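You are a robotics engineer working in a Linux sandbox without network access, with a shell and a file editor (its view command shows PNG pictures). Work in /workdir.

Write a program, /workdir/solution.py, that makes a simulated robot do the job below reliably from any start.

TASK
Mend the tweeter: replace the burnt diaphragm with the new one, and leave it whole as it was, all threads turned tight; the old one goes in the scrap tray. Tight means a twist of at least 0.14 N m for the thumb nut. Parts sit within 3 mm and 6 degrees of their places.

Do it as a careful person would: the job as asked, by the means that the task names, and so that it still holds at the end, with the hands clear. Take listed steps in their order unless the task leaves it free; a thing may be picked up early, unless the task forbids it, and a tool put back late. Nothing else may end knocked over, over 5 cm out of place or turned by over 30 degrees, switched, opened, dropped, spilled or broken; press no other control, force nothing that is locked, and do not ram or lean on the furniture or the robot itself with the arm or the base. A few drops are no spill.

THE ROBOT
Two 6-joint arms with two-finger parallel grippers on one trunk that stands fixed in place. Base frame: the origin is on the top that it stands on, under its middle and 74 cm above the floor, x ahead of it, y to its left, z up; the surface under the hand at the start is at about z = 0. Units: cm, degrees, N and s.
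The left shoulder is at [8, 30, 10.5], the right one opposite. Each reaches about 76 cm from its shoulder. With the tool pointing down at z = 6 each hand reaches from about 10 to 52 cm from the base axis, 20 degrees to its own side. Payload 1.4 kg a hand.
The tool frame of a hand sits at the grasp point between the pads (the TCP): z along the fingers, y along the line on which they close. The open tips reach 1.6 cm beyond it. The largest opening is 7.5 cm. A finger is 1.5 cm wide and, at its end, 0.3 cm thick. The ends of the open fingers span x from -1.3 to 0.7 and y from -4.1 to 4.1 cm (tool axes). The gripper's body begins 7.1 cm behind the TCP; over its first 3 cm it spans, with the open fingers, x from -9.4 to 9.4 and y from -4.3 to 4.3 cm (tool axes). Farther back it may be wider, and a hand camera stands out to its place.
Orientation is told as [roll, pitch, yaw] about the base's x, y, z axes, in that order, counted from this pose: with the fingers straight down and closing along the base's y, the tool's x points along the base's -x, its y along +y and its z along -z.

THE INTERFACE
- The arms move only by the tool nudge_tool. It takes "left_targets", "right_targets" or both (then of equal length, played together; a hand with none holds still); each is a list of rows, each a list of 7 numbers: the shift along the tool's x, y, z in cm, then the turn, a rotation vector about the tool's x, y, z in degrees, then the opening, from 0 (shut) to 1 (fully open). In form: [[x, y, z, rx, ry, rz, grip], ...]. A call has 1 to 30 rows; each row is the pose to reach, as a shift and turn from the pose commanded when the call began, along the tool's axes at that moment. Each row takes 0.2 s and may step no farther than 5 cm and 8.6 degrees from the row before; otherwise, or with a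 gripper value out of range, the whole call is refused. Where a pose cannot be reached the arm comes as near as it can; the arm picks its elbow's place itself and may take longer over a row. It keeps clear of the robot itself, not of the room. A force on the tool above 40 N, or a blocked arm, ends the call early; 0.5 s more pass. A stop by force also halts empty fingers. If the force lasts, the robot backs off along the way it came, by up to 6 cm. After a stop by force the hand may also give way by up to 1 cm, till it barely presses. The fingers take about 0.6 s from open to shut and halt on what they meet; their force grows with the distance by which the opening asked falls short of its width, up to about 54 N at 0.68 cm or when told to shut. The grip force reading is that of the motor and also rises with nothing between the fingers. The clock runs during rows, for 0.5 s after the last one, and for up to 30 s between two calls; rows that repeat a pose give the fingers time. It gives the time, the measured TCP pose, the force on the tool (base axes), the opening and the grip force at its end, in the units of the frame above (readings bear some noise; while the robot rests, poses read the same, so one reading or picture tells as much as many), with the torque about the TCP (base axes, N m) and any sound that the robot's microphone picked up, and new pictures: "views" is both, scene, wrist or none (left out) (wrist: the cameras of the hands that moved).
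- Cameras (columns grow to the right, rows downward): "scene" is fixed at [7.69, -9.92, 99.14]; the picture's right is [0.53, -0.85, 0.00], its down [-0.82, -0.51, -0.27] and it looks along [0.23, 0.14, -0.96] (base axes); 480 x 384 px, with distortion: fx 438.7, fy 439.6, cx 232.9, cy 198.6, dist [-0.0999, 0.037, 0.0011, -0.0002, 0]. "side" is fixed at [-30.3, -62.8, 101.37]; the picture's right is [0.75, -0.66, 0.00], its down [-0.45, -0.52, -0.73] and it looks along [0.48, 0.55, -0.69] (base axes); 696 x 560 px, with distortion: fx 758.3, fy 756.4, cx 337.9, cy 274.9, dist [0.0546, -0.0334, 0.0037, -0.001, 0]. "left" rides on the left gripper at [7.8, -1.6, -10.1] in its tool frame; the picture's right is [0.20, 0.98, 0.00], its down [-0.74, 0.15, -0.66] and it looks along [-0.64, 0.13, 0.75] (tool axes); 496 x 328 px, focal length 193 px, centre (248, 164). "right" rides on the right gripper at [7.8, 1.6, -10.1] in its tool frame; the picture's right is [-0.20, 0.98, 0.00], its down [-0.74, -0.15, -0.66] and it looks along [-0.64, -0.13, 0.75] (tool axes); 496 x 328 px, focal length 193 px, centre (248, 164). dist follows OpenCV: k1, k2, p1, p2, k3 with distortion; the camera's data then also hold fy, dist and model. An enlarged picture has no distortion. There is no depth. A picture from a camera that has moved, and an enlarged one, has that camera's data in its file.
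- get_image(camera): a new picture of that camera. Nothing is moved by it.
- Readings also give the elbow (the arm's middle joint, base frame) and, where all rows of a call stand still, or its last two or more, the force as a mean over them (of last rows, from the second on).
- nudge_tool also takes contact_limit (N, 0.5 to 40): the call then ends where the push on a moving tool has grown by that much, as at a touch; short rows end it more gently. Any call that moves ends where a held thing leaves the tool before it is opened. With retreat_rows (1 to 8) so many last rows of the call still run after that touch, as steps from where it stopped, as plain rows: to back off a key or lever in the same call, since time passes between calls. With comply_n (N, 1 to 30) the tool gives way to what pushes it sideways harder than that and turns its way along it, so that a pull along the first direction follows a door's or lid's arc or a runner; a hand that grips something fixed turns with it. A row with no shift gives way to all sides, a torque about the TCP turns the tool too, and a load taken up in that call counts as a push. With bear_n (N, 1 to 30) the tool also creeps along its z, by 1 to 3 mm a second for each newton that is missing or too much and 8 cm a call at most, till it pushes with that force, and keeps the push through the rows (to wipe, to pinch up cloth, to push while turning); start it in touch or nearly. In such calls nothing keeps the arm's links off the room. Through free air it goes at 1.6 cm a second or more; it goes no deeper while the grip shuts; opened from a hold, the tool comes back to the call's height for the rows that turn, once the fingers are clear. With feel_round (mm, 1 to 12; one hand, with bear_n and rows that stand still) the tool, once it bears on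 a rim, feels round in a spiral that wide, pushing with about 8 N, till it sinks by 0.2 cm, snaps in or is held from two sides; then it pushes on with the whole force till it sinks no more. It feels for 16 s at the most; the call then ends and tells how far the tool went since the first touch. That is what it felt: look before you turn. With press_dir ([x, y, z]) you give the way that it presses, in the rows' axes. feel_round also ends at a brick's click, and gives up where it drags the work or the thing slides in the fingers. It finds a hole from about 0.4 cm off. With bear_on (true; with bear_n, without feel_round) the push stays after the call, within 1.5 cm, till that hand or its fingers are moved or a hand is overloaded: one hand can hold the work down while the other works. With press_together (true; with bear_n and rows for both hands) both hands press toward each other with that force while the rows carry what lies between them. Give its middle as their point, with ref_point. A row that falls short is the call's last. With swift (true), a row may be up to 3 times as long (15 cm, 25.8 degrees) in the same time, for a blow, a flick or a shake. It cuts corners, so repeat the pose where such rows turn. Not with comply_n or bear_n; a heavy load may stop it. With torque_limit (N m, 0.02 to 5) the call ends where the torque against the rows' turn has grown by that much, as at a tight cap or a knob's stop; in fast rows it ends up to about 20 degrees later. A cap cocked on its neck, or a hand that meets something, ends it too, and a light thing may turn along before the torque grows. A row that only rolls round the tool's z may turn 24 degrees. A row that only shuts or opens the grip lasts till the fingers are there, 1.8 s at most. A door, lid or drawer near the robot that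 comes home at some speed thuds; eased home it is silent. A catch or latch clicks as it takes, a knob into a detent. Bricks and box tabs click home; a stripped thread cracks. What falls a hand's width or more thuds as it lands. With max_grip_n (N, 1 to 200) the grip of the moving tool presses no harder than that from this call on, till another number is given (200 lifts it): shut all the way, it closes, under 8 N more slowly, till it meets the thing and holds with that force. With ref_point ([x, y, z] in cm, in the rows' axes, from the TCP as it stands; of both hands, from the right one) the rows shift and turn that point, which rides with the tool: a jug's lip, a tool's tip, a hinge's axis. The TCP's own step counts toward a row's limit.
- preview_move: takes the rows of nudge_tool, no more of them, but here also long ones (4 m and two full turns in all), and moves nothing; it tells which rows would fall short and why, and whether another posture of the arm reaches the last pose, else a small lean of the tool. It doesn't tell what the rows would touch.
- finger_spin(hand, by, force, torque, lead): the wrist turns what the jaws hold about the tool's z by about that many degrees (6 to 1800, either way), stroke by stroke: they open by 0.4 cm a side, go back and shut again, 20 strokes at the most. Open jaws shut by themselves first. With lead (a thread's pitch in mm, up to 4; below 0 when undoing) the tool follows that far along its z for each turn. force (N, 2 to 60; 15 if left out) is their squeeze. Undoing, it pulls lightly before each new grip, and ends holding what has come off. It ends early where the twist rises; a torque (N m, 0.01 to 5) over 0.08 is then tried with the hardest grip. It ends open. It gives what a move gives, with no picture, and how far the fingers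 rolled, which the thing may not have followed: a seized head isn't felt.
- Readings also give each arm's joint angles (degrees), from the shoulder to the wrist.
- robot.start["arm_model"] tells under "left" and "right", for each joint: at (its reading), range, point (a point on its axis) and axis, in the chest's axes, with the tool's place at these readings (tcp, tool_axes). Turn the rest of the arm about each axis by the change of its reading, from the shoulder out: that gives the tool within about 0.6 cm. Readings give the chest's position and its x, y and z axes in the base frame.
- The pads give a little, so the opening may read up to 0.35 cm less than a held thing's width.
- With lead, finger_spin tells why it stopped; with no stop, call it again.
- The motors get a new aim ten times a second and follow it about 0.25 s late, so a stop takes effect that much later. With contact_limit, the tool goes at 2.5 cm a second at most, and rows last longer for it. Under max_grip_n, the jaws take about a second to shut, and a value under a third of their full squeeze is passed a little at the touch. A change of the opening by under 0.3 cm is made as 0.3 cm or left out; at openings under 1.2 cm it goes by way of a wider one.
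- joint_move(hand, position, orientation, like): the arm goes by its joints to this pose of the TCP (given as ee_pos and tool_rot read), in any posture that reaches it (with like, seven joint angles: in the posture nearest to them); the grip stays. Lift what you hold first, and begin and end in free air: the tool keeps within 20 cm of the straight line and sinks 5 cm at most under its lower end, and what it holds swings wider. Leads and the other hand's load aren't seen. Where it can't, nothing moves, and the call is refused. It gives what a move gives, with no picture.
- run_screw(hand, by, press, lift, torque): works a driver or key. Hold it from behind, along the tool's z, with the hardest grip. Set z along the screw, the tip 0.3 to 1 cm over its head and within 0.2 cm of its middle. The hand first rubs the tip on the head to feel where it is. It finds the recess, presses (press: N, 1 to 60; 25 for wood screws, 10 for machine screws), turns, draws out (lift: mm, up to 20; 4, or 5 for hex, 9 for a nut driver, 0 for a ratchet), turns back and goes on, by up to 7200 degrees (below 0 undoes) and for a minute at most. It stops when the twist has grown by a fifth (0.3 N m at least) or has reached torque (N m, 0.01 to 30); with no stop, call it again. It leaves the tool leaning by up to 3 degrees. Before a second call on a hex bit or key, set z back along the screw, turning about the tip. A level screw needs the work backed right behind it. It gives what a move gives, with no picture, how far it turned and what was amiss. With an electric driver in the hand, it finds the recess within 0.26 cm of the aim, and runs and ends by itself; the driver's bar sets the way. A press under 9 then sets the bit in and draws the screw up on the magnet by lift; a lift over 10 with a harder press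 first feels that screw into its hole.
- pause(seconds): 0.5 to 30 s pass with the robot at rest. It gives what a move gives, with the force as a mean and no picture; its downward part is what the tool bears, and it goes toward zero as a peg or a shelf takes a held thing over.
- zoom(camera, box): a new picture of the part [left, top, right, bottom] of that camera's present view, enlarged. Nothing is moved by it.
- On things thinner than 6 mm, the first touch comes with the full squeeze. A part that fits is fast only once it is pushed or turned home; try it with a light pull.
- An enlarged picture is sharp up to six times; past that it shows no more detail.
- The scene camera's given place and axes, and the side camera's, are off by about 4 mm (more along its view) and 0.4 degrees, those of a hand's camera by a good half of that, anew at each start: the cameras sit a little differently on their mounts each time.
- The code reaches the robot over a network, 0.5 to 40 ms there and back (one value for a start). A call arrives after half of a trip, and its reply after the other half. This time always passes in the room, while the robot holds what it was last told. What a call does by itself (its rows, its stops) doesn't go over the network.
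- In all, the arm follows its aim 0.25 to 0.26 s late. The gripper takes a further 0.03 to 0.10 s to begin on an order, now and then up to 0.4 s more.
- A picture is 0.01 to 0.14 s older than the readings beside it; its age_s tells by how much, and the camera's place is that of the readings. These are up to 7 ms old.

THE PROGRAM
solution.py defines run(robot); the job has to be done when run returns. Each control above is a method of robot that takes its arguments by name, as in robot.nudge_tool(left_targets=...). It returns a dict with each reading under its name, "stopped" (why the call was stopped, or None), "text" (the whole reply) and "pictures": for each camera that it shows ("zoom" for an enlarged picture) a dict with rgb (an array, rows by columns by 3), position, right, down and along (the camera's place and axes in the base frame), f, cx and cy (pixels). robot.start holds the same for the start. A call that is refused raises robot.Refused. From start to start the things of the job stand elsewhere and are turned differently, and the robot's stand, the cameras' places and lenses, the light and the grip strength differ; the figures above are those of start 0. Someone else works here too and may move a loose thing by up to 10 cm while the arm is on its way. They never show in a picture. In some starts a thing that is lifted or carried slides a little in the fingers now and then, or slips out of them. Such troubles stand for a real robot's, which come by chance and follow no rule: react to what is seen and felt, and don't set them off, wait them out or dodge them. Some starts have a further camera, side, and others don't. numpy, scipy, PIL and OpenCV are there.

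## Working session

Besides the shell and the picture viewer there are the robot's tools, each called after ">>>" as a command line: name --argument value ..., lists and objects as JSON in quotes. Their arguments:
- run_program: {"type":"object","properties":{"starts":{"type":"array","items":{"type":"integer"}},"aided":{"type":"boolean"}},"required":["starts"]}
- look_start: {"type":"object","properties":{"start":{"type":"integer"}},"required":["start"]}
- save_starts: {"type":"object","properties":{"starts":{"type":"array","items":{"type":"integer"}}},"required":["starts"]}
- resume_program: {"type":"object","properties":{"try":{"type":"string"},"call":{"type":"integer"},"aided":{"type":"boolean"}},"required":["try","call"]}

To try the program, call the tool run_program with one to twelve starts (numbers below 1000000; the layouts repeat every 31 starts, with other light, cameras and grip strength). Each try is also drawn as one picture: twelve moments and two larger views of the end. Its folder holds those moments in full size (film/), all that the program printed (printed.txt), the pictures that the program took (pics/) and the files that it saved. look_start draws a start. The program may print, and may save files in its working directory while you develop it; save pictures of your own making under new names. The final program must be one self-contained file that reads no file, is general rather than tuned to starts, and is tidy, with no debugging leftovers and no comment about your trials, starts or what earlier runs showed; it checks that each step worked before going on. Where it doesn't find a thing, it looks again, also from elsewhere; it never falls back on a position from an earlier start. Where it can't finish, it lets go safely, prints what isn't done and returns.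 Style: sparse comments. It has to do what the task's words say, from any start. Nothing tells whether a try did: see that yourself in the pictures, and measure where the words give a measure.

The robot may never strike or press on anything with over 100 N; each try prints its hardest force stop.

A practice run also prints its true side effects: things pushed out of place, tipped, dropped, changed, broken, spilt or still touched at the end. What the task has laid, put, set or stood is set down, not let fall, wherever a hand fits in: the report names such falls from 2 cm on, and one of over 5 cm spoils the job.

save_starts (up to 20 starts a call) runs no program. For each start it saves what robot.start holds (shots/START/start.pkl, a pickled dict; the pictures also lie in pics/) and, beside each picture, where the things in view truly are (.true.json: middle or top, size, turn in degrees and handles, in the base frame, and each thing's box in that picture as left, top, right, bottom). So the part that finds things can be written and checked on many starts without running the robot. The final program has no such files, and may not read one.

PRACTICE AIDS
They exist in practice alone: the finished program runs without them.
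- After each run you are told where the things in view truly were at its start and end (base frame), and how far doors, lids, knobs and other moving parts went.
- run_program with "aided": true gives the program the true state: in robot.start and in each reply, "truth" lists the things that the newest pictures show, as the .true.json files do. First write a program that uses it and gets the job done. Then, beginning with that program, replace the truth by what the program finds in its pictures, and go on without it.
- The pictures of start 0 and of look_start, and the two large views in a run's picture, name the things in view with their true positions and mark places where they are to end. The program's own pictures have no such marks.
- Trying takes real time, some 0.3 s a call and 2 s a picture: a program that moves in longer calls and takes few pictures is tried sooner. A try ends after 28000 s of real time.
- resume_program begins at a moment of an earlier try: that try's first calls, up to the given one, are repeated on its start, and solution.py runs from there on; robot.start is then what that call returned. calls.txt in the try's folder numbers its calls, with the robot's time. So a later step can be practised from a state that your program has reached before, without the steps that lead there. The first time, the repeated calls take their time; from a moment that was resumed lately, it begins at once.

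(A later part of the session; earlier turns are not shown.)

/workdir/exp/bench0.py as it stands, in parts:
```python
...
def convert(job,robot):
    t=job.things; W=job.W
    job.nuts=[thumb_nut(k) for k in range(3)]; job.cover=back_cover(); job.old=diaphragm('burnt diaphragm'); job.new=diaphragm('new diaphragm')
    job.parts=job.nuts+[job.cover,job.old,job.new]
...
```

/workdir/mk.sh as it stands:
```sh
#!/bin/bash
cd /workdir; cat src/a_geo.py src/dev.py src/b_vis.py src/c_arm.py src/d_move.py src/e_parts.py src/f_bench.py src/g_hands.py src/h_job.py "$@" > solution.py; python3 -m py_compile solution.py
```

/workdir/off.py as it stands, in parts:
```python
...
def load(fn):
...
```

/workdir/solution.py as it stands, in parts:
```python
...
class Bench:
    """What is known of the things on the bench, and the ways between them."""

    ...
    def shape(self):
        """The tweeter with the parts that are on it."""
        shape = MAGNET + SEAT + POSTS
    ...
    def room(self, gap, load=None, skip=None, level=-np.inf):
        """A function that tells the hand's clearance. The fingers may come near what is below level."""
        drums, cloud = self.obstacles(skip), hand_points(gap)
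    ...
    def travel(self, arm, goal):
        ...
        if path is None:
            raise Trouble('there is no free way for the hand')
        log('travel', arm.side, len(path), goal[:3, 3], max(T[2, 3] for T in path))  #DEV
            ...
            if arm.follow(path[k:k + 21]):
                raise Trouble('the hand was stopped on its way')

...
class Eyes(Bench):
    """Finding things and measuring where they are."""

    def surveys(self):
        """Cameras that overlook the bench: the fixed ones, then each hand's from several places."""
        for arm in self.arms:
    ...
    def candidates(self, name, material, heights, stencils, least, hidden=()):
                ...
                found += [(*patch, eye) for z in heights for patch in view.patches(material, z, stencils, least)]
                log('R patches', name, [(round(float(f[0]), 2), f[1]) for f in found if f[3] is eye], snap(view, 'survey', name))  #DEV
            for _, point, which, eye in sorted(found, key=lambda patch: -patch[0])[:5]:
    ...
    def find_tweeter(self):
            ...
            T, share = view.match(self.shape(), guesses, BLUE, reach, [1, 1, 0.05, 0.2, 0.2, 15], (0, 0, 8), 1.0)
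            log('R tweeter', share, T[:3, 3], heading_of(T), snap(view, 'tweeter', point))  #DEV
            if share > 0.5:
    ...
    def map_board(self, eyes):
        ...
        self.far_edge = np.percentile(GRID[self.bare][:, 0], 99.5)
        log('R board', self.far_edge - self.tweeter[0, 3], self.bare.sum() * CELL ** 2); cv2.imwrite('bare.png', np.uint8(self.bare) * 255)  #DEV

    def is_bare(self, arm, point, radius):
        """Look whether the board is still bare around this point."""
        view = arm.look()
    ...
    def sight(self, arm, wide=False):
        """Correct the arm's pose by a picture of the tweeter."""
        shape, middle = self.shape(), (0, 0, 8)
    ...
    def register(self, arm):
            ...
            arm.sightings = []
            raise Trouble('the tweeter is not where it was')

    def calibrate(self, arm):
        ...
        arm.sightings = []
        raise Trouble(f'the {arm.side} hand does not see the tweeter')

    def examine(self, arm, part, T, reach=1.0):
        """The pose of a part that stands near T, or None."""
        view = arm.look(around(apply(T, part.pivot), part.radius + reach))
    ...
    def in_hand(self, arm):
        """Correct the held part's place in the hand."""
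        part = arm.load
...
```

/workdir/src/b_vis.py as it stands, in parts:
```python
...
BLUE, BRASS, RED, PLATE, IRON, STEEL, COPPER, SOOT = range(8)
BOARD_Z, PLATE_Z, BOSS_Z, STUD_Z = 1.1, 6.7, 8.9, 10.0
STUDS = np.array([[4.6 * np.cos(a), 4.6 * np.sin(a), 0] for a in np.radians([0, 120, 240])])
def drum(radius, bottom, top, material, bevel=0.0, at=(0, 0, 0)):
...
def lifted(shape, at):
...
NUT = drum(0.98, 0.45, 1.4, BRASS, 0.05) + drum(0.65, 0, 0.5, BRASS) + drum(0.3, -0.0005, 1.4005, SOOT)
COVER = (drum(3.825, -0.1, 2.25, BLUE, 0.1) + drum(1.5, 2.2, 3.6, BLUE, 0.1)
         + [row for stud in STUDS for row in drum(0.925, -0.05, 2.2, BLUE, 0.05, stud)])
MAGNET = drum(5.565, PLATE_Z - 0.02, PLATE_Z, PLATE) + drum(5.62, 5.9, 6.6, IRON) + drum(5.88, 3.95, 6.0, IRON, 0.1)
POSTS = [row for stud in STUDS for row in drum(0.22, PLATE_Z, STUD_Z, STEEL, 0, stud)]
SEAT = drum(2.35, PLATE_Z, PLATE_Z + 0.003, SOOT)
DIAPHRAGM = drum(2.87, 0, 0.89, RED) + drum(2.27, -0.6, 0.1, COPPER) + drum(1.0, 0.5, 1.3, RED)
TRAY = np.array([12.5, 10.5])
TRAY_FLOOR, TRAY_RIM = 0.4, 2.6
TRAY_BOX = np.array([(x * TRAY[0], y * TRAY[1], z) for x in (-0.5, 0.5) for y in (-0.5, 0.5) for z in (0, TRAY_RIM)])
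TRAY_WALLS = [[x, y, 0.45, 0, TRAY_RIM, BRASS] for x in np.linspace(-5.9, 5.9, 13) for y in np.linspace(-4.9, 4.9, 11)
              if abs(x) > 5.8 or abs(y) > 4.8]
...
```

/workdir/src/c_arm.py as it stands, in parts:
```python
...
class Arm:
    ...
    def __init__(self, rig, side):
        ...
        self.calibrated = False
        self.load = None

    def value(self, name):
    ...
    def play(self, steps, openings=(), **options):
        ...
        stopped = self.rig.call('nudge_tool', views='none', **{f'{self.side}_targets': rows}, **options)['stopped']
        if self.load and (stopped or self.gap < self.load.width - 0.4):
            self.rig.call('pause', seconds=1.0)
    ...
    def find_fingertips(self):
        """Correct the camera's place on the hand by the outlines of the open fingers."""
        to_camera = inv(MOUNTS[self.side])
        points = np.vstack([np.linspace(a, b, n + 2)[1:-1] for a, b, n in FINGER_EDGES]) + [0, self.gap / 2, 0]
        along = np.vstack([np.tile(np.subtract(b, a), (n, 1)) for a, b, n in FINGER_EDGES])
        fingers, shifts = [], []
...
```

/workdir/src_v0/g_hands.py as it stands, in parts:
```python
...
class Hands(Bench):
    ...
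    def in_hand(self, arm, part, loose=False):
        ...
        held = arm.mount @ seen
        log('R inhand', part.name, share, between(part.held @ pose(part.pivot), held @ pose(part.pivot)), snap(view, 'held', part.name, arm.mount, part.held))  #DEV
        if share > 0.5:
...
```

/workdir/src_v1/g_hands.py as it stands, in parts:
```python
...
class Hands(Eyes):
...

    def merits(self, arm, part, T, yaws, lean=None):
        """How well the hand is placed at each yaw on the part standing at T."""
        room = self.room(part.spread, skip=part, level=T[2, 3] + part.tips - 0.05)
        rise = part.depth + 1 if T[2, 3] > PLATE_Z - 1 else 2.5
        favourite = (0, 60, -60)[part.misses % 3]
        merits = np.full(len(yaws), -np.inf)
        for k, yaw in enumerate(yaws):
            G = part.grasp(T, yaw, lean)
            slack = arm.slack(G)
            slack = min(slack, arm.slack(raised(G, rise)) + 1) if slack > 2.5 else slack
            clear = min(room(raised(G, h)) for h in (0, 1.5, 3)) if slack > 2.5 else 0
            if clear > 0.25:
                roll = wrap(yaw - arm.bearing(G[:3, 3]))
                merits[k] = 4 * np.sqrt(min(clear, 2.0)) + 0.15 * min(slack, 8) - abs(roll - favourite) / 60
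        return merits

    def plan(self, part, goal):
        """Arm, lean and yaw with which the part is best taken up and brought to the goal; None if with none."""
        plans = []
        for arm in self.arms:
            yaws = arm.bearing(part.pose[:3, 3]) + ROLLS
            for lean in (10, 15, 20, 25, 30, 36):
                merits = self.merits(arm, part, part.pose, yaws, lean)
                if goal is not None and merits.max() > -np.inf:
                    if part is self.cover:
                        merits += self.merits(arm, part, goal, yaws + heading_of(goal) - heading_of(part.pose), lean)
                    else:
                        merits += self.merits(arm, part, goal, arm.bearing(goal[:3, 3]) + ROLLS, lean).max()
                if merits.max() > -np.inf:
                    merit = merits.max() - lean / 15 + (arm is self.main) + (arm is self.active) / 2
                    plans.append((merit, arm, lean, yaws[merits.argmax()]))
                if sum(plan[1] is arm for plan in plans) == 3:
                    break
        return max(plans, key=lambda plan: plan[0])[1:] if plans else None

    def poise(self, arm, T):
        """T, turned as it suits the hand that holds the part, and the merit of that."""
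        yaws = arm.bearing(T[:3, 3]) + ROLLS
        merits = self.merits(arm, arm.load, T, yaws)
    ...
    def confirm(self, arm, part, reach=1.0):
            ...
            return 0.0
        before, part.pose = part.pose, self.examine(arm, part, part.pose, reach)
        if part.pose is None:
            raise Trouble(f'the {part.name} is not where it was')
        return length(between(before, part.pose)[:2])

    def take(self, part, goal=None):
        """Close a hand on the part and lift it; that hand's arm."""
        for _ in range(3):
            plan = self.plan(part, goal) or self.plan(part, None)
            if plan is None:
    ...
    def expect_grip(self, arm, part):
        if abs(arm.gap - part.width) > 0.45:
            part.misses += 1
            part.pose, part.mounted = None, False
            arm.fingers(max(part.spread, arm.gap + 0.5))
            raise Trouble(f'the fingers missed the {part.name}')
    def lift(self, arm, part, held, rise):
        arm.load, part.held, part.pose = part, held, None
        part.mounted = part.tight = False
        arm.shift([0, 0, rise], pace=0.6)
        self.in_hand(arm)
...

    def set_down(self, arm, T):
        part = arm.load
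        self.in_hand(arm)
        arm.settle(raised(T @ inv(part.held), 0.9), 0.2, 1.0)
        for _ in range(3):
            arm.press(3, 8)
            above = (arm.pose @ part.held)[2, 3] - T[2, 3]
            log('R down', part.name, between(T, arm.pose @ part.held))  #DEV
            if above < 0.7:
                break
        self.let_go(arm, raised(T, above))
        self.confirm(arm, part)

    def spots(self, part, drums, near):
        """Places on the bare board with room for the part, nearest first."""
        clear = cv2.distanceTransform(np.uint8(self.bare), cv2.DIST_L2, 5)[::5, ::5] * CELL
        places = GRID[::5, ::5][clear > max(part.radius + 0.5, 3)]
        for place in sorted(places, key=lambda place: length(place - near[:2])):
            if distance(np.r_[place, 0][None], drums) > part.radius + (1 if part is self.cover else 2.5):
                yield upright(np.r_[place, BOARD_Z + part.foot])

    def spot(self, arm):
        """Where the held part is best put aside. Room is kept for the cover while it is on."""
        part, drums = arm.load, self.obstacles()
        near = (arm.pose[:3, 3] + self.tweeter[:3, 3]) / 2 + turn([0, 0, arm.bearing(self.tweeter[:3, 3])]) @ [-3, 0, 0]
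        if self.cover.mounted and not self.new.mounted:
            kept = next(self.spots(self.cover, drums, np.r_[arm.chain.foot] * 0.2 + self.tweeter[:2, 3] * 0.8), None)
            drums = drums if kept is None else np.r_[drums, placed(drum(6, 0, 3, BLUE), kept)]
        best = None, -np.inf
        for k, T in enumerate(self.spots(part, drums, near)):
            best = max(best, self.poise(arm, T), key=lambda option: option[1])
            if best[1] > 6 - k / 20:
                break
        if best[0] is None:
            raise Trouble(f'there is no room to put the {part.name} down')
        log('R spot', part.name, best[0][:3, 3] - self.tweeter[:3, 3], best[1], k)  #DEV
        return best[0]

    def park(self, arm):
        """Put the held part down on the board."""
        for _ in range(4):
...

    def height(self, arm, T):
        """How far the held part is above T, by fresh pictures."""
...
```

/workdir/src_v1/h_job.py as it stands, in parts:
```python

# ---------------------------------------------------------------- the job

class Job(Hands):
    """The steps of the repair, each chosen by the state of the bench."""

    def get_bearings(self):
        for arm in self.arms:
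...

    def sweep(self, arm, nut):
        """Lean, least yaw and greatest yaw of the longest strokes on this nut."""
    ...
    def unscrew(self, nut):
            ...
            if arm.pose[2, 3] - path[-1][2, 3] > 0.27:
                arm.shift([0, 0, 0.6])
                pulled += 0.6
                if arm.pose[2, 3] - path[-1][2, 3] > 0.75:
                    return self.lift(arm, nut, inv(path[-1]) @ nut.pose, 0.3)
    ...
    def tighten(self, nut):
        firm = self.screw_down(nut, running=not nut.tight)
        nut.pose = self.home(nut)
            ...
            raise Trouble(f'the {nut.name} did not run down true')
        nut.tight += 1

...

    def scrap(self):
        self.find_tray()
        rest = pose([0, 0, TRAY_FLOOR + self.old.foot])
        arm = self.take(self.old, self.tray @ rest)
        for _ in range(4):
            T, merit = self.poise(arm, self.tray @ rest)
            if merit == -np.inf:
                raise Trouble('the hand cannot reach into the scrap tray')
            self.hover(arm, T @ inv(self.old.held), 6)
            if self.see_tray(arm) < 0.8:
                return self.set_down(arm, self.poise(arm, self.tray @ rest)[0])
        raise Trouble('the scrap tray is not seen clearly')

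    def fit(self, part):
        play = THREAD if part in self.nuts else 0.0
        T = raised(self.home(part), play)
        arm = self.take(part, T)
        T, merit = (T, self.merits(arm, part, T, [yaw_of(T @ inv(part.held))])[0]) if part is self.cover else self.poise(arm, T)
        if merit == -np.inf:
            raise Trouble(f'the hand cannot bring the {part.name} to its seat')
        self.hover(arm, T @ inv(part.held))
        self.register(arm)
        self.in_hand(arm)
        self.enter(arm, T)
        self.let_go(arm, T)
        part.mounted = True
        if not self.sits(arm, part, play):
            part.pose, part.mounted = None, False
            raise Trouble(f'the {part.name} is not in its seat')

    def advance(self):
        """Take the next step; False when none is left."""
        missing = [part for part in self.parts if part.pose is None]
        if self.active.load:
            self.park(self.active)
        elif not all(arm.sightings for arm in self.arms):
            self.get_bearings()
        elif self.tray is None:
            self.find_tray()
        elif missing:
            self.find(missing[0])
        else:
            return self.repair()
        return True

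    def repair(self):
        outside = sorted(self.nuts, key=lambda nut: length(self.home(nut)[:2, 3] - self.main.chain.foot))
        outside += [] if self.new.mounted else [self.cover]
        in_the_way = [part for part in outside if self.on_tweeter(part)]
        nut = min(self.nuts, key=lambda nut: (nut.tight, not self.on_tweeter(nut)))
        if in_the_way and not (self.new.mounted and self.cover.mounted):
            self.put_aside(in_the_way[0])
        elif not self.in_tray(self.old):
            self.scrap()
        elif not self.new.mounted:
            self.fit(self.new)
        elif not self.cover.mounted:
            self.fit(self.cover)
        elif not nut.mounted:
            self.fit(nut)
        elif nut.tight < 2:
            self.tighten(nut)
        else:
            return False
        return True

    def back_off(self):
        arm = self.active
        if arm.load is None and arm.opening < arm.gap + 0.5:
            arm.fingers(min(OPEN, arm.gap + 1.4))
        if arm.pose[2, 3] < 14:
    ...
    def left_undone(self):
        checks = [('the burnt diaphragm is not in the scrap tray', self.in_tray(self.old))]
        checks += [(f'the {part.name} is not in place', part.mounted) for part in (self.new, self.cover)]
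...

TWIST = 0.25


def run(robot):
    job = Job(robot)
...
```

```bash
cd /workdir && cat > src/e_parts.py <<'E'


# ---------------------------------------------------------------- parts

PITCH, THREAD = 0.08, 0.5
LOW_LEANS = range(-30, 41, 10)


def toppled(T):
    return tilt_of(T) > 45


def righted(held):
    """The most upright attitude that a hand near the board can give to what it holds."""
    best = min((pose(R=downward(0, lean)) @ held for lean in LOW_LEANS), key=tilt_of)
    return pose(R=best[:3, :3]) if tilt_of(best) > 10 else pose()


class Part:
    """A loose part. Its frame lies in the face on which it sits on the tweeter.

    width, spread, force: of the fingers on it, around it, and their squeeze.
    tips, grip: heights of the fingertips and of the grasp; depth: how far it slides into its seat.
    patch: radii of its colour and of what is around it; tilts, spins: how it may lie after a fall.
    """

    def __init__(self, name, shape, material, seat, width, spread, force, tips, grip, depth, patch, tilts, spins=(0,)):
        self.name, self.shape, self.material, self.seat = name, shape, material, pose(seat)
        self.width, self.spread, self.force = width, spread, force
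        self.tips, self.grip, self.depth = tips, grip, depth
        self.patch, self.tilts, self.spins = patch, tilts, spins
        self.points = shape_points(shape)
        self.radius = np.hypot(*self.points[:, :2].T).max()
        self.pivot = (0, 0, self.points[:, 2].max() * 0.6)
        self.pose, self.held, self.last = self.seat, None, None
        self.mounted, self.tightened, self.misses = True, 0, 0

    def lose(self, last):
        self.pose, self.held, self.last = None, None, last
        self.mounted, self.tightened = False, 0

    def standing(self, T, z):
        """T, raised or lowered till the part's lowest point is at this height."""
        return raised(T, z - apply(T, self.points)[:, 2].min())

    def attitudes(self, point):
        """The poses that the part may have with its middle at this point."""
        heading = 0 if self.last is None else heading_of(self.last)
        tilts = [(0, 0)] + [(tilt, way) for tilt in self.tilts for way in range(0, 360 if tilt < 180 else 1, 45)]
        turns = [turn(turn([0, 0, way]) @ [tilt, 0, 0]) for tilt, way in tilts]
        return [pose(point, R @ turn([0, 0, heading + spin])) @ inv(pose(self.pivot)) for R in turns for spin in self.spins]

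    def poised(self, T, yaw):
        """T, turned so that the hand that holds the part there has this yaw."""
        return moved(T, [0, 0, 0, 0, 0, yaw - yaw_of(T @ inv(self.held))])

    def grasp(self, T, yaw, lean):
        """Tool pose that holds the part standing at T."""
        if self.held is not None:
            return self.poised(T, yaw) @ inv(self.held)
        if toppled(T):
            R, middle = downward(yaw, lean), apply(T, [0, 0, self.grip])
            middle[2] = max(middle[2], apply(T, self.points)[:, 2].min() + 0.95)
            return pose(middle - R @ [0, 0, TIP - 0.45], R)
        cos, sin = np.cos(np.radians(lean)), np.sin(np.radians(lean))
        R = T[:3, :3] @ downward(yaw - heading_of(T), lean)
        inside = [-0.05, 0, TIP - (self.grip - self.tips - 0.6 * sin) / cos]
        return pose(apply(T, [0, 0, self.grip]) - R @ inside, R)


def thumb_nut(k):
    return Part(f'thumb nut {k + 1}', NUT, BRASS, STUDS[k] + [0, 0, BOSS_Z], width=1.8, spread=3.2, force=30,
                tips=0.36, grip=0.95, depth=0.6, patch=(0, 0.8, 1.3), tilts=(58, 90, 180))


def diaphragm(name):
    return Part(name, DIAPHRAGM, RED, (0, 0, PLATE_Z), width=5.6, spread=6.9, force=20,
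                tips=0.15, grip=0.6, depth=0.6, patch=(2, 3, 3.3), tilts=(22,))


def back_cover():
    return Part('back cover', COVER, BLUE, (0, 0, PLATE_Z), width=3.0, spread=4.8, force=45,
                tips=2.5, grip=3.15, depth=3.3, patch=(0, 3.6, 4.8), tilts=(22,), spins=(0, 40, -40))
E
cat > src/f_bench.py <<'E'


# ---------------------------------------------------------------- the bench

class Bench:
    """What is known of the things on the bench, and the ways between them."""

    def __init__(self, robot):
        self.rig = Rig(robot)
        self.arms = [Arm(self.rig, side) for side in MOUNTS]
        self.cameras = [FixedCamera(self.rig, name, self.arms) for name in self.rig.lenses if name not in MOUNTS]
        self.old, self.new = diaphragm('burnt diaphragm'), diaphragm('new diaphragm')
        self.new.lose(None)
        self.cover, self.nuts = back_cover(), [thumb_nut(k) for k in range(3)]
        self.parts = [self.old, self.new, self.cover, *self.nuts]
        self.tweeter, self.located, self.tray = pose(), False, None
        self.bare, self.far_edge = np.zeros(GRID.shape[:2], bool), np.inf
        self.fixtures = drum(8, 0, 20, IRON) + [drum(7, 0, 22, IRON, 0, (*arm.chain.foot, 0))[0] for arm in self.arms]
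        self.active = self.main = self.arms[0]
        self.scrapped = self.inspected = False

    def home(self, part):
        return self.tweeter @ part.seat

    def on_tweeter(self, part):
        return part.pose is not None and apply(part.pose, part.points)[:, 2].max() > PLATE_Z

    def in_tray(self, part):
        if part.pose is None or self.tray is None:
            return False
        x, y, z = apply(inv(self.tray) @ part.pose, part.pivot)
        return bool((np.abs([x, y]) < TRAY / 2 - 1.5).all() and z < TRAY_RIM)

    def nearest(self, point):
        return sorted(self.arms, key=lambda arm: length(arm.chain.foot - point[:2]))

    def shape(self):
        """The tweeter with the parts that are on it."""
        shape = MAGNET + SEAT + POSTS
        for part in self.parts:
            if part.mounted:
                shape = shape + lifted(part.shape, (inv(self.tweeter) @ part.pose)[:3, 3])
        return shape

    def obstacles(self, skip=None):
        things = [(self.fixtures, pose()), (MAGNET + POSTS, self.tweeter), (TRAY_WALLS, self.tray)]
        things += [(part.shape, part.pose) for part in self.parts if part is not skip]
        if self.cover.pose is None and self.cover.held is None:
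            things.append((drum(6, 0, 13.8, BLUE), self.tweeter))
        return np.vstack([placed(shape, T) for shape, T in things if T is not None])

    def room(self, gap, load=None, skip=None, level=-np.inf):
        """A function that tells the hand's clearance. The fingers may come near what is below level."""
        drums, cloud = self.obstacles(skip), hand_points(gap)
        high = drums[drums[:, 4] > level]
        if load is not None:
            cloud = np.r_[apply(load.held, load.points), cloud]

        def clearance(T, floor=BOARD_Z):
            points = apply(T, cloud)
            body = points[-len(BODY):]
            behind_board = (self.far_edge + 0.5 + 0.45 * points[:, 2] - points[:, 0]).min()
            lowest = (body if level > -np.inf else points)[:, 2].min()
            return min(distance(points, high), distance(body, drums), lowest - floor, behind_board)
        return clearance

    def travel(self, arm, goal):
        path = route(arm, goal, self.room(arm.gap, arm.load), 2.5 if arm.load else 3.5)
        if path is None:
            raise Trouble('there is no free way for the hand')
        log('travel', arm.side, len(path), goal[:3, 3], max(T[2, 3] for T in path))  #DEV
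        for k in range(0, len(path) - 1, 20):
            if arm.follow(path[k:k + 21]):
                raise Trouble('the hand was stopped on its way')

    def aloft(self, arm, bearing, radius, z):
        """Take the hand to this place around the arm's foot; bearing counts outward."""
        bearing = bearing * np.sign(arm.chain.foot[1])
        place = np.r_[arm.chain.foot, z] + turn([0, 0, bearing]) @ [radius, 0, 0]
        goal = within_reach(arm, pose(place, downward(bearing, 15)))
        if length(between(arm.pose, goal)[:3]) > 4:
            self.travel(arm, goal)

    def retire(self, arm):
        self.aloft(arm, 60, 32, 15)

    def wake(self, arm):
        if arm is not self.active:
            self.retire(self.active)
            self.active = arm

    def face(self, arm, point, aside=0):
        """Bring the hand's camera near this point, if it can get there."""
        room = self.room(arm.gap, arm.load)
        for far, lean in ((far, lean) for far in (8.5, 11, 14) for lean in range(10, 61, 5)):
            R = downward(arm.bearing(point) + aside, lean)
            T = pose(point - far * R[:, 2], R)
            if arm.slack(T) > 4 and room(T) > 3.5:
                self.wake(arm)
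                self.travel(arm, T)
                return True
        return False


class Eyes(Bench):
    """Finding things and measuring where they are."""

    def surveys(self):
        """Cameras that overlook the bench: the fixed ones, then each hand's from several places."""
        for arm in self.arms:
            self.retire(arm)
        yield self.cameras
        for arm in sorted(self.arms, key=lambda arm: arm is not self.active):
            for bearing in (-50, -20, 10):
                self.wake(arm)
                self.aloft(arm, bearing, 22, 20)
                yield [arm]
            for aside in (70, -70) if self.located else ():
                if self.face(arm, apply(self.tweeter, [0, 0, 9]), aside):
                    yield [arm]

    def candidates(self, material, heights, radii, least, near=None, hidden=()):
        """Camera and place of each patch that may be the thing. heights: on the board, then on the tweeter."""
        tried = []
        for eyes in self.surveys():
            found = []
            for eye in eyes:
                view = eye.look()
                for view in [view] if near is None or eye in self.arms else [view, eye.look(around(near, 13, 4))]:
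                    for shape, T in hidden:
                        view.hide_shape(shape, inv(view.pose) @ T, 0.03)
                    found += [(contrast, point, eye) for z in heights
                              for contrast, point in view.patches(material, z, radii, least)
                              if point[0] < self.far_edge + 2.5
                              and (z == heights[0] or length(point[:2] - self.tweeter[:2, 3]) < 7)]
                    log('R patches', material, [(round(float(f[0]), 2), f[1]) for f in found if f[2] is eye][-6:], snap(view, 'survey', material))  #DEV
            before = len(tried)
            for _, point, eye in sorted(found, key=lambda patch: -patch[0]):
                if len(tried) < before + 4 and sum(length(point - other) < 2 for other in tried) < 2:
                    tried.append(point)
                    yield eye, point

    def find_tweeter(self):
        radius, z, reach = (3.6, 9.0, 2.5) if self.cover.mounted else (5.2, PLATE_Z, 0)
        for eye, point in self.candidates(BLUE, [z], (0, radius, radius + 1.2), 0.12):
            view = eye.look(around(point, 8, 3))
            guesses = [upright(point * [1, 1, 0], heading_of(self.tweeter) + yaw) for yaw in (0, 30, 60, -30)]
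            T, share = view.match(self.shape(), guesses, BLUE, reach, [1, 1, 0.05, 0.2, 0.2, 15], (0, 0, 8), 1.0)
            log('R tweeter', share, T[:3, 3], heading_of(T), snap(view, 'tweeter', point))  #DEV
            if share > 0.5:
                break
        else:
            raise Trouble('the tweeter is nowhere to be seen')
        T = upright(T[:3, 3] * [1, 1, 0], heading_of(T))
        for part in self.parts:
            if part.mounted:
                part.pose = T @ inv(self.tweeter) @ part.pose
        self.tweeter, self.located, self.main = T, True, self.nearest(T[:3, 3])[0]
        self.bare[:] = False
        for eye in self.cameras:
            self.map_board(eye)

    def map_board(self, eye):
        """Add what this camera shows of the bare board around the tweeter."""
        view = eye.look()
        view.hide_shape(self.shape(), inv(view.pose) @ self.tweeter, 0.03)
        beside = np.abs(np.linalg.norm(GRID - self.tweeter[:2, 3], axis=2) - 10) < 3
        bare = cv2.morphologyEx(np.uint8(view.like(beside)[0]), cv2.MORPH_OPEN, np.ones((5, 5))) | self.bare
        regions = cv2.connectedComponents(bare)[1]
        self.bare = regions == 1 + np.bincount(regions[beside], minlength=2)[1:].argmax()
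        if self.bare.sum() * CELL ** 2 > 300:
            self.far_edge = np.percentile(GRID[self.bare][:, 0], 99.5)
        log('R board', self.far_edge - self.tweeter[0, 3], self.bare.sum() * CELL ** 2, snap(view, 'board', self.tweeter)); cv2.imwrite('bare.png', np.uint8(self.bare) * 255)  #DEV

    def rule_out(self, point, radius, cells=True):
        self.bare &= ~(cells & (np.linalg.norm(GRID - point[:2], axis=2) < radius))

    def is_bare(self, arm, point, radius):
        """Look whether the board is still bare around this point."""
        view = arm.look()
        view.hide_shape(arm.load.shape, inv(arm.mount) @ arm.load.held, 0.3)
        view.hide_shape(self.shape(), inv(view.pose) @ self.tweeter)
        alike, shown = view.like(self.bare)
        near = np.linalg.norm(GRID - point[:2], axis=2) < radius
        covered = cv2.morphologyEx(np.uint8(shown & ~alike), cv2.MORPH_OPEN, np.ones((3, 3))) > 0
        log('R bare', (covered & near).sum(), (shown & near).sum(), near.sum(), snap(view, 'bare', point, radius, self.bare))  #DEV
        if (covered & near).sum() * CELL ** 2 < 0.8:
            return True
        self.rule_out(point, radius + 4, covered)
        return False

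    def see_tray(self, eye, guesses):
        """Look for the tray near these poses."""
        view = eye.look()
        if eye is self.active and eye.load:
            view.hide_shape(eye.load.shape, inv(eye.mount) @ eye.load.held)
        T, _, share = max((view.fill(TRAY_BOX, T, BRASS) for T in guesses), key=lambda result: result[1])
        log('R tray', share, T[:3, 3], heading_of(T), snap(view, 'tray', T))  #DEV
        self.tray = T if share > 0.6 else None
        return self.tray is not None

    def find_tray(self):
        for eye, point in self.candidates(BRASS, [BOARD_Z + 1.7], (0, 5, 8), 0.1):
            if self.see_tray(eye, [upright([*point[:2], BOARD_Z], yaw) for yaw in (0, 45, 90, 135)]):
                return
        raise Trouble('the scrap tray is nowhere to be seen')

    def whereabouts(self, part, hidden):
        """Places where a lost part may lie."""
        middle = part.pivot[2] - part.points[:, 2].min()
        near = None if part.last is None else np.r_[part.last[:2, 3], BOARD_Z + middle]
        if near is not None and length(near[:2] - self.home(part)[:2, 3]) < 1.5:
            yield apply(self.home(part), part.pivot)
        elif near is not None and part.last[2, 3] < LOOSE_Z:
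            yield near
        heights = [BOARD_Z + middle, PLATE_Z + middle + 1]
        for _, point in self.candidates(part.material, heights, part.patch, 0.05, near, hidden):
            yield point

    def find(self, part):
        """Look for a loose part, and tell it from other things by a close picture."""
        hidden = [(other.shape, other.pose) for other in self.parts
                  if other.pose is not None and other.material == part.material]
        hidden += [(TRAY_WALLS + drum(6, 0, 1, BRASS), self.tray)] * (part in self.nuts)
        for k, point in enumerate(self.whereabouts(part, hidden)):
            asides = np.roll([0, 55, -55], k + part.misses)
            if not any(self.face(arm, point, aside) for arm in self.nearest(point) for aside in asides):
                continue
            view = self.active.look(around(point, part.radius + 2.5))
            for shape, T in hidden:
                view.hide_shape(shape, inv(view.pose) @ T, 0.03)
            T, share = view.match(part.shape, part.attitudes(point), part.material, 2.5, [1, 1, 1, 12, 12, 12], part.pivot)
            log('R find', part.name, share, apply(T, part.pivot), tilt_of(T), snap(view, 'find', part.name, point))  #DEV
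            part.pose = self.examine(self.active, part, T, 0.5) if share > 0.55 else None
            if part.pose is not None:
                off = inv(self.home(part)) @ part.pose
                if part in self.nuts and length(off[:2, 3]) < 0.5 and abs(off[2, 3]) < 1.2 and tilt_of(off) < 20:
                    part.pose, part.mounted = raised(self.home(part), np.clip(off[2, 3], 0, THREAD)), True
                return
        raise Trouble(f'the {part.name} is nowhere to be seen')

    def sight(self, arm, wide=False):
        """Correct the arm's pose by a picture of the tweeter."""
        shape, middle = self.shape(), (0, 0, 8)
        view = arm.look(around(apply(self.tweeter, middle), 8.5 if wide else 6.3, 2))
        if arm.load:
            view.hide_shape(arm.load.shape, inv(arm.mount) @ arm.load.held)
        for part in self.parts:
            if self.on_tweeter(part) and not part.mounted:
                view.hide_shape(part.shape, inv(view.pose) @ part.pose)
        T = inv(view.pose) @ self.tweeter
        if wide:
            T = view.slide(shape, T, BLUE, 3.5, middle) if self.cover.mounted else T
            T, share = view.fit(shape, T, [2, 2, 2, 6, 6, 6], (30, 24, 20, 16, 12, 9, 7, 4, 3), middle)
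        else:
            spread = np.array([0.3, 0.3, 0.3, 1, 1, 1]) / (3 if arm.load else 1)
            T, share = view.fit(shape, T, spread, (12, 8, 5, 3), middle)
        true = self.tweeter @ inv(T) @ inv(arm.mount)
        log('R sight', arm.side, share, between(arm.pose, true), snap(view, 'tw', T, shape))  #DEV
        if share > 0.55:
            arm.learn(true)
        return share > 0.55

    def register(self, arm):
        if not self.sight(arm):
            self.located = False
            for arm in self.arms:
                arm.sightings = []
            raise Trouble('the tweeter is not where it was')

    def calibrate(self, arm):
        for aside in (0, 40, -40):
            if (self.face(arm, apply(self.tweeter, [0, 0, 9]), aside) and arm.find_fingertips()
                    and self.sight(arm, wide=True) and self.sight(arm)):
                return self.map_board(arm)
        arm.sightings, self.located = [], False
        raise Trouble(f'the {arm.side} hand does not see the tweeter')

    def examine(self, arm, part, T, reach=1.0):
        """The pose of a part that stands near T, or None."""
        view = arm.look(around(apply(T, part.pivot), part.radius + reach))
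        seen, share = view.match(part.shape, [T], part.material, reach, [0.5, 0.5, 0.5, 4, 4, 5], part.pivot)
        log('R exam', part.name, share, between(T @ pose(part.pivot), seen @ pose(part.pivot)), snap(view, 'ex', part.name, T))  #DEV
        if share < 0.55:
            return None
        if tilt_of(seen) < (9 if part in self.nuts else 3):
            return upright(apply(seen, part.pivot) - part.pivot, heading_of(seen))
        return seen

    def in_hand(self, arm):
        """Correct the held part's place in the hand."""
        part = arm.load
        for reach, spread in ((0, [0.15, 0.15, 0.15, 3, 3, 3]), (0.8, [0.5, 0.5, 0.5, 12, 12, 12])):
            T = arm.pose @ part.held
            view = arm.look(around(apply(T, part.pivot), part.radius + 0.2 + reach, 0.7))
            seen, share = view.match(part.shape, [T], part.material, reach, spread, part.pivot, 0.25 + reach / 4)
            log('R inhand', part.name, share, between(T @ pose(part.pivot), seen @ pose(part.pivot)), snap(view, 'held', part.name, arm.mount, part.held))  #DEV
            if share > 0.6:
                part.held = inv(arm.pose) @ seen
                return
E
python3 - <<'E'
def sub(fn, a, b, n=1):
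    s=open(fn).read(); assert s.count(a)>=1, (fn,a[:60]); assert n==0 or s.count(a)==n,(fn,a[:60],s.count(a)); open(fn,'w').write(s.replace(a,b))
A='/workdir/src/c_arm.py'
sub(A,'''open fingers."""
''','''open fingers."""
        if self.calibrated:
            return True
''')
H='/workdir/src/g_hands.py'
s=open(H).read()
i=s.index("    def merits("); j=s.index("    def poise(")
s=s[:i]+'''    def merits(self, arm, part, T, yaws, lean=None):
        """How well the hand is placed at each yaw on the part standing at T."""
        level = apply(T, part.points)[:, 2].min() + 0.2 if toppled(T) else T[2, 3] + part.tips - 0.05
        room = self.room(part.spread, skip=part, level=level)
        rise = part.depth + 1 if T[2, 3] > PLATE_Z - 1 else 2.5
        favourite = (0, 60, -60)[part.misses % 3]
        merits = np.full(len(yaws), -np.inf)
        for k, yaw in enumerate(yaws):
            G = part.grasp(T, yaw, lean)
            if toppled(T) and 0.15 < abs(G[:3, 1] @ T[:3, 2]) < 0.98 and part.held is None:
                continue
            slack = arm.slack(G)
            slack = min(slack, arm.slack(raised(G, rise)) + 1) if slack > 2.5 else slack
            clear = min(room(raised(G, h)) for h in (0, 1.5, 3)) if slack > 2.5 else 0
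            if clear > 0.25:
                roll = wrap(yaw - arm.bearing(G[:3, 3]))
                merits[k] = 4 * np.sqrt(min(clear, 2.0)) + 0.15 * min(slack, 8) - abs(roll - favourite) / 60
                merits[k] -= tilt_of(righted(inv(G) @ T)) / 6 if toppled(T) and part.held is None else 0
        return merits

    def plan(self, part, goal=None):
        """Arm, lean and yaw with which the part is best taken up and brought to the goal; None if with none."""
        plans = []
        for arm in self.arms:
            yaws = arm.bearing(part.pose[:3, 3]) + ROLLS
            for lean in LOW_LEANS if toppled(part.pose) else (10, 15, 20, 25, 30, 36):
                merits = self.merits(arm, part, part.pose, yaws, lean)
                if goal is not None and merits.max() > -np.inf:
                    if part is self.cover:
                        merits += self.merits(arm, part, goal, yaws + heading_of(goal) - heading_of(part.pose), lean)
                    else:
                        merits += self.merits(arm, part, goal, arm.bearing(goal[:3, 3]) + ROLLS, lean).max()
                merit = merits.max() - (lean / (40 if toppled(part.pose) else 18)) ** 2
                plans.append((merit + (arm is self.main) + (arm is self.active) / 2, arm, lean, yaws[merits.argmax()]))
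        best = max(plans, key=lambda plan: plan[0])
        return best[1:] if best[0] > -np.inf else None

'''+s[j:]
s=s.replace('''        before, part.pose = part.pose, self.examine(arm, part, part.pose, reach)
        if part.pose is None:
            raise Trouble(f'the {part.name} is not where it was')
        return length(between(before, part.pose)[:2])
''','''        before, part.pose = part.pose, self.examine(arm, part, part.pose, reach)
        if part.pose is None:
            part.lose(before)
            raise Trouble(f'the {part.name} is not where it was')
        return max(length(between(before, part.pose)[:2]), 2 * length(before[:3, 2] - part.pose[:3, 2]))
''')
s=s.replace("self.plan(part, goal) or self.plan(part, None)","self.plan(part, goal) or self.plan(part)")
s=s.replace('''        if abs(arm.gap - part.width) > 0.45:
            part.misses += 1
            part.pose, part.mounted = None, False
''','''        if abs(arm.gap - part.width) > (0.7 if toppled(part.pose) else 0.45):
            part.misses += 1
            part.lose(part.pose)
''')
s=s.replace('''        part.mounted = part.tight = False
''','''        part.mounted, part.tightened = False, 0
        arm.grip = arm.gap
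''')
i=s.index("    def set_down("); j=s.index("    def height(")
s=s[:i]+'''    def set_down(self, arm, T):
        part = arm.load
        self.in_hand(arm)
        arm.settle(raised(T @ inv(part.held), 0.9), 0.2, 1.0)
        for force in (3, 4, 5):
            before = arm.pose[2, 3]
            arm.press(force, 8)
            log('R down', part.name, between(T, arm.pose @ part.held))  #DEV
            if force > 3 and before - arm.pose[2, 3] < 0.15:
                break
        above = (arm.pose @ part.held)[2, 3] - T[2, 3]
        if above > 0.75:
            self.rule_out(T[:3, 3], part.radius)
            raise Trouble(f'something lies under the {part.name}')
        self.let_go(arm, raised(T, above))
        if tilt_of(T) > 5:
            part.lose(T)
        else:
            self.confirm(arm, part)

    def spots(self, part, drums, near):
        """Places on the bare board with room for the part, nearest first."""
        clear = cv2.distanceTransform(np.uint8(self.bare), cv2.DIST_L2, 5)[::5, ::5] * CELL
        places = GRID[::5, ::5][clear > max(part.radius + 0.5, 3)]
        for place in sorted(places, key=lambda place: length(place - near[:2])):
            if distance(np.r_[place, 0][None], drums) > part.radius + (1 if part is self.cover else 2.5):
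                yield np.r_[place, 0]

    def spot(self, arm):
        """Where the held part is best put aside. Room is kept for the cover while it is on."""
        part, drums, middle = arm.load, self.obstacles(), self.tweeter[:3, 3]
        inward = turn([0, 0, arm.bearing(middle)]) @ [-1, 0, 0]
        near = apply(arm.pose @ part.held, part.pivot) + 2 * inward
        if self.cover.mounted and not self.new.mounted:
            kept = next(self.spots(self.cover, drums, middle + 8 * inward), None)
            drums = drums if kept is None else np.r_[drums, drum(6, 0, 4, BLUE, 0, kept)]
        attitude = part.standing(righted(part.held), BOARD_Z)
        best = None, -np.inf
        for k, place in enumerate(self.spots(part, drums, near)):
            best = max(best, self.poise(arm, moved(attitude, place)), key=lambda option: option[1])
            if best[1] > 6 - k / 20:
                break
        if best[0] is None:
            raise Trouble(f'there is no room to put the {part.name} down')
        log('R spot', part.name, best[0][:3, 3] - self.tweeter[:3, 3], tilt_of(best[0]), best[1], k)  #DEV
        return best[0]

    def park(self, arm):
        """Put the held part down on the board."""
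        for _ in range(5):
            T = self.spot(arm)
            self.hover(arm, T @ inv(arm.load.held))
            if self.is_bare(arm, T[:3, 3], max(arm.load.radius, 2.2)):
                return self.set_down(arm, T)
        raise Trouble(f'no bare place is seen for the {arm.load.name}')

'''+s[j:]
open(H,'w').write(s)
sub(A,"self.load.width - 0.4","self.grip - 0.4")
sub(A,"        self.load = None\n","        self.load, self.grip = None, 0.0\n")

J='/workdir/src/h_job.py'
s=open(J).read()
i=s.index("    def get_bearings("); j=s.index("    def sweep(")
s=s[:i]+s[j:]
s=s.replace('''                arm.shift([0, 0, 0.6])
''','''                arm.shift([0, 0, 0.6])
                self.expect_grip(arm, nut)
''')
s=s.replace("not nut.tight)","not nut.tightened)").replace("nut.tight += 1","nut.tightened += 1")
s=s.replace("            part.pose, part.mounted = None, False\n","            part.lose(T)\n")
i=s.index("    def scrap("); j=s.index("    def fit(")
s=s[:i]+'''    def scrap(self):
        old = self.old
        rest = old.standing(pose(), TRAY_FLOOR)
        if self.in_tray(old) and (old.misses or not self.plan(old, self.tray @ rest)):
            self.scrapped = True
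            return
        arm = self.take(old, self.tray @ rest)
        for _ in range(4):
            before = self.tray
            T, merit = self.poise(arm, self.tray @ rest)
            if merit == -np.inf:
                raise Trouble('the hand cannot reach into the scrap tray')
            self.hover(arm, T @ inv(old.held), 6)
            if not self.see_tray(arm, [self.tray]):
                raise Trouble('the scrap tray is not where it was')
            if length(between(before, self.tray)[:2]) < 0.8:
                self.set_down(arm, self.poise(arm, self.tray @ rest)[0])
                self.scrapped = self.in_tray(old)
                return
        raise Trouble('the scrap tray is not seen clearly')

    def inspect(self):
        """Look whether the tray still stands where the burnt diaphragm was put into it."""
        before = self.tray
        self.find_tray()
        if length(between(before, self.tray)[:2]) > 2:
            self.old.lose(self.tray @ inv(before) @ self.old.pose)
            self.find(self.old)
            self.scrapped = self.in_tray(self.old)
        self.inspected = self.scrapped

'''+s[j:]
i=s.index("    def advance(")
s=s[:i]+'''    def advance(self):
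        """Take the next step; False when none is left."""
        missing = [part for part in self.parts if part.pose is None]
        blind = [arm for arm in self.arms if not arm.sightings]
        if not self.located:
            self.find_tweeter()
        elif self.tray is None:
            self.find_tray()
        elif self.active.load:
            self.park(self.active)
        elif blind:
            self.calibrate(min(blind, key=lambda arm: arm is self.main))
        elif missing:
            self.find(missing[0])
        else:
            return self.repair()
        return True

    def repair(self):
        strays = [part for part in (self.cover, self.new, *self.nuts)
                  if not part.mounted and (self.on_tweeter(part) or toppled(part.pose))]
        free = next((part for part in strays if self.plan(part)), None)
        nuts = sorted(self.nuts, key=lambda nut: length(self.home(nut)[:2, 3] - self.main.chain.foot))
        outermost = next((part for part in (*nuts, self.cover) if part.mounted), None)
        nut = min(self.nuts, key=lambda nut: (nut.tightened, not nut.mounted))
        if free:
            self.put_aside(free)
        elif outermost and (not self.new.mounted or any(map(self.on_tweeter, strays))):
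            self.put_aside(outermost)
        elif not self.scrapped:
            self.scrap()
        elif not self.new.mounted:
            self.fit(self.new)
        elif not self.cover.mounted:
            self.fit(self.cover)
        elif not nut.mounted:
            self.fit(nut)
        elif nut.tightened < 2:
            self.tighten(nut)
        elif not self.inspected:
            self.inspect()
        else:
            return False
        return True

    def back_off(self):
        arm = self.active
        if arm.load is None and arm.opening < arm.gap - 0.3 or arm.opening < 1 and arm.load is None:
            arm.fingers(min(OPEN, arm.gap + 1.4))
        if arm.pose[2, 3] < 14:
            arm.shift([0, 0, arm.load.depth + 1 if arm.load else 2.5], pace=0.8)

    def release(self):
        """Put down what is still held: on a bare place, or else on what is below it."""
        arm = self.active
        if arm.load and not attempt(self.park, arm) and arm.load:
            for _ in range(2):
                arm.press(3, 30)
            self.let_go(arm, arm.pose @ arm.load.held)

    def left_undone(self):
        checks = [('the burnt diaphragm is not in the scrap tray', self.scrapped)]
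        checks += [(f'the {part.name} is not in place', part.mounted) for part in (self.new, self.cover)]
        checks += [(f'the {nut.name} is not tight', nut.tightened) for nut in self.nuts]
        return [text for text, holds in checks if not holds]


def attempt(step, *args):
    try:
        step(*args)
    except Trouble as trouble:
        print(trouble)
        log('R TROUBLE', trouble)  #DEV
        return False
    return True


def run(robot):
    job = Job(robot)
    job = restore(robot, BLOB) if 'BLOB' in globals() else Job(Counted(robot))  #DEV
    dev_start(job)  #DEV
    for arm in job.arms:
        attempt(arm.find_fingertips)
    troubles = 0
    for _ in range(100):
        dev_step(job)  #DEV
        if not attempt(job.advance):
            troubles += 1
            attempt(job.back_off)
        if job.inspected or troubles > 12:
            break
    attempt(job.release)
    for arm in job.arms:
        attempt(job.retire, arm)
    undone = job.left_undone()
    print('Not done: ' + '; '.join(undone) if undone else 'The tweeter is mended.')
'''
s=s.replace('''        """Take the next step; False when none is left."""''','''        """Make sure of where things are, then take the next step."""''')
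s=s.replace('''            return self.repair()
        return True
''','''            self.repair()
''').replace('''        elif not self.inspected:
            self.inspect()
        else:
            return False
        return True
''','''        else:
            self.inspect()
''').replace("if arm.load is None and arm.opening < arm.gap - 0.3 or arm.opening < 1 and arm.load is None:","if arm.load is None and arm.opening == 0:")
s=s.replace("class Job(Hands):","TWIST = 0.25\n\n\nclass Job(Hands):")
s=s.replace("# ---------------------------------------------------------------- the job\n\nTWIST","# ---------------------------------------------------------------- the job\n\nTWIST")
open(J,'w').write(s)
open('/workdir/src/dev.py','a').write('''def dev_start(job): pass
''')
E
cd /workdir && ./mk.sh && echo built
```

```text
built
```

```bash
cd /workdir && python3 - <<'E'
def sub(fn, a, b, n=1):
    s=open(fn).read(); assert s.count(a)>=1, (fn,a[:60]); assert n==0 or s.count(a)==n,(fn,a[:60],s.count(a)); open(fn,'w').write(s.replace(a,b))
H='src/g_hands.py'
sub(H,'''        level = apply(T, part.points)[:, 2].min() + 0.2 if toppled(T) else T[2, 3] + part.tips - 0.05
        room = self.room(part.spread, skip=part, level=level)
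''','''        lowest, fingers = apply(T, part.points)[:, 2].min(), hand_points(part.spread)
        room = self.room(part.spread, skip=part, level=lowest + 0.25 if toppled(T) else T[2, 3] + part.tips - 0.05)
        loose = part.held is None
''')
sub(H,'''            if toppled(T) and 0.15 < abs(G[:3, 1] @ T[:3, 2]) < 0.98 and part.held is None:
                continue
''','''            if loose and (0.15 < abs(G[:3, 1] @ T[:3, 2]) < 0.98 or apply(G, fingers)[:, 2].min() < lowest + 0.05):
                continue
''')
sub(H,"if toppled(T) and part.held is None else 0","if loose and toppled(T) else 0")
E
./mk.sh; cat > t.py <<'E'
from off import *
import json
log=lambda *a:None; snap=lambda *a:''
class Fake:
    Refused=KeyError
    def __init__(s,k): s.start=pickle.load(open(f'shots/{k}/start.pkl','rb'))
    def get_image(s,camera): return s.start
dev_call=lambda *a:None
ims=[]
for k in range(31):
    job=Job(Fake(k)); tr={}
    for c in ('scene','side'):
        for t in json.load(open(f'shots/{k}/pics/000_{c}.true.json'))['things']:
            if 'centre' in t: tr[t['name']]=t
    job.tweeter=upright([*tr['tweeter magnet']['centre'][:2],0],tr['tweeter magnet']['yaw']+90)
    for p in job.parts:
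        if p.mounted: p.pose=job.tweeter@p.seat
    out=[]
    for cam in job.cameras:
        job.bare[:]=False; job.far_edge=np.inf; job.map_board(cam)
        c=job.tweeter[:2,3]; inside=(np.abs(GRID[...,0]-c[0]+.5)<15)&(np.abs(GRID[...,1]-c[1])<33)
        s='%4d/%3d e%5.1f'%((job.bare&inside).sum()/16,(job.bare&~inside).sum()/16,job.far_edge-c[0])
        job.surveys=lambda:iter([[cam]]); t0=time.time()
        try:
            job.find_tray(); t=tr['scrap tray']
            s+=' tray %4.1f %4.1f %3.0f'%(*(job.tray[:2,3]-t['centre'][:2]),wrap(heading_of(job.tray)-t['yaw'],180))
        except Trouble: s+=' tray none         '
        pts=[p for _,p in job.candidates(RED,[2.5],job.new.patch,.05)]
        d=[length(p[:2]-tr['new diaphragm']['centre'][:2]) for p in pts] if 'new diaphragm' in tr else []
        s+=' new '+('%d/%d'%(np.argmin(d),len(d)) if d and min(d)<2 else '-/%d'%len(d))
        out.append(s)
    print('%2d'%k,' | '.join(out))
print(time.time()-t0)
E
python3 t.py
```

```text
 0 1359/  0 e 14.1 tray  0.8 -0.9   0 new 0/1 |  951/  0 e 13.1 tray none          new 0/1
 1 1008/  3 e 12.3 tray none          new 0/1 | 1200/  0 e 13.1 tray -0.2 -0.2   1 new 0/1
 2  981/  0 e 12.6 tray -0.7 -0.2  -2 new 0/3 | 1221/  0 e 13.6 tray  0.3  0.0   0 new 0/1
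 3  582/  5 e 11.8 tray -1.0  0.0   4 new -/0 | 1363/  0 e 13.6 tray  0.3 -0.1  -0 new 0/1
 4  579/  0 e 12.3 tray -0.2  0.6   2 new -/0 | 1242/  0 e 13.3 tray  0.0 -0.8   1 new 0/1
 5 1095/  0 e 13.8 tray none          new 0/1 | 1165/  0 e 14.1 tray  0.6 -0.4   0 new 0/1
 6 1039/  0 e 13.0 tray none          new 0/2 | 1086/  0 e 13.0 tray none          new 0/1
 7 1134/  0 e 13.1 tray -0.2 -0.2   1 new 0/1 | 1196/  0 e 13.3 tray  0.2 -0.4   2 new 0/1
 8  832/  4 e 14.1 tray none          new 0/2 | 1341/  0 e 13.6 tray  0.0  0.3   0 new 0/1
 9  606/  0 e  4.2 tray  0.2 -0.6   2 new -/0 | 1364/  0 e 13.1 tray  0.0  0.0   1 new 0/1
10  797/  9 e 14.5 tray  1.4  0.3  -1 new 0/1 | 1168/  0 e 13.8 tray  0.6 -0.1  -1 new 0/1
11  996/  0 e 14.3 tray  1.3 -0.9   0 new 0/1 | 1228/  0 e 13.8 tray  0.7 -0.4   2 new 0/1
12 1012/  0 e 13.8 tray none          new 0/1 | 1223/  0 e 13.8 tray  0.6 -0.3   0 new 0/3
13 1207/  0 e 13.1 tray -0.2 -1.0  -2 new 0/1 |  758/  0 e 13.8 tray none          new 0/1
14 1101/  8 e 14.6 tray none          new 0/1 | 1147/  0 e 14.1 tray  0.8  0.0   0 new 0/2
15 1293/  0 e 13.5 tray  0.3  0.0  -1 new 0/1 | 1131/  0 e 13.3 tray  0.0  0.2   0 new 0/1
16 1223/  0 e 13.3 tray  0.3 -0.8   3 new 0/1 |  632/  0 e 12.6 tray  0.3  0.2   1 new 0/2
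17  939/ 13 e 12.3 tray none          new 0/2 | 1291/  0 e 13.6 tray  0.3 -0.5   0 new 0/1
18 1203/  0 e 13.6 tray  0.5  0.2  -1 new 0/1 |  874/  0 e 13.1 tray -0.2  0.2  -1 new -/0
19 1013/ 14 e 14.3 tray none          new 0/1 |  840/  0 e 13.3 tray none          new 0/2
20 1024/  0 e 13.3 tray none          new 0/1 | 1130/  0 e 13.0 tray  0.0 -0.1   1 new 0/1
21  850/  0 e 12.3 tray -0.4  0.1   2 new 0/2 | 1284/  0 e 13.3 tray  0.1  0.2   1 new 0/1
22  794/  0 e 12.8 tray -0.2  0.0   0 new 0/1 | 1293/  0 e 13.7 tray  0.5  0.0   1 new 0/1
23  992/  0 e 12.5 tray none          new 0/1 | 1145/  0 e 13.3 tray  0.0 -0.5  -1 new 0/1
24 1141/  0 e 12.8 tray -0.1 -0.7   2 new 0/2 | 1093/  0 e 13.5 tray  0.2 -0.8  -0 new 0/3
25  983/ 11 e 12.0 tray none          new 0/3 | 1144/  0 e 14.3 tray  0.8  0.2  -1 new 0/1
26  849/  0 e 13.3 tray  0.3 -0.2   1 new -/0 | 1292/  0 e 13.1 tray -0.2 -0.2  -0 new 0/1
27  771/  0 e 13.6 tray -0.2 -1.2  -2 new -/0 | 1321/  0 e 13.3 tray  0.0 -0.8  -1 new 0/1
28  950/  0 e 12.6 tray -0.5  0.8   2 new 0/3 | 1203/  0 e 13.1 tray  0.0  0.5   1 new 0/1
29 1215/  0 e 13.8 tray  0.6 -0.7   3 new 0/1 | 1189/  0 e 13.8 tray none          new 0/1
30  949/  5 e 14.5 tray none          new 0/1 | 1092/  0 e 13.0 tray -0.2  0.8  -1 new 0/1
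0.27539944648742676
```

```bash
cd /workdir && python3 - <<'E'
def sub(fn, a, b, n=1):
    s=open(fn).read(); assert s.count(a)>=1, (fn,a[:60]); assert n==0 or s.count(a)==n,(fn,a[:60],s.count(a)); open(fn,'w').write(s.replace(a,b))
sub('src/f_bench.py','''            self.far_edge = np.percentile(GRID[self.bare][:, 0], 99.5)
''','''            self.far_edge = max(np.percentile(GRID[self.bare][:, 0], 99.5), self.tweeter[0, 3] + 9)
''')
E
cat > exp/noside.py <<'E'
def dev_start(job): job.cameras=job.cameras[:1] if job.cameras[0].name=='scene' else job.cameras[1:]
E
./mk.sh exp/noside.py
```

```text
(no output)
```

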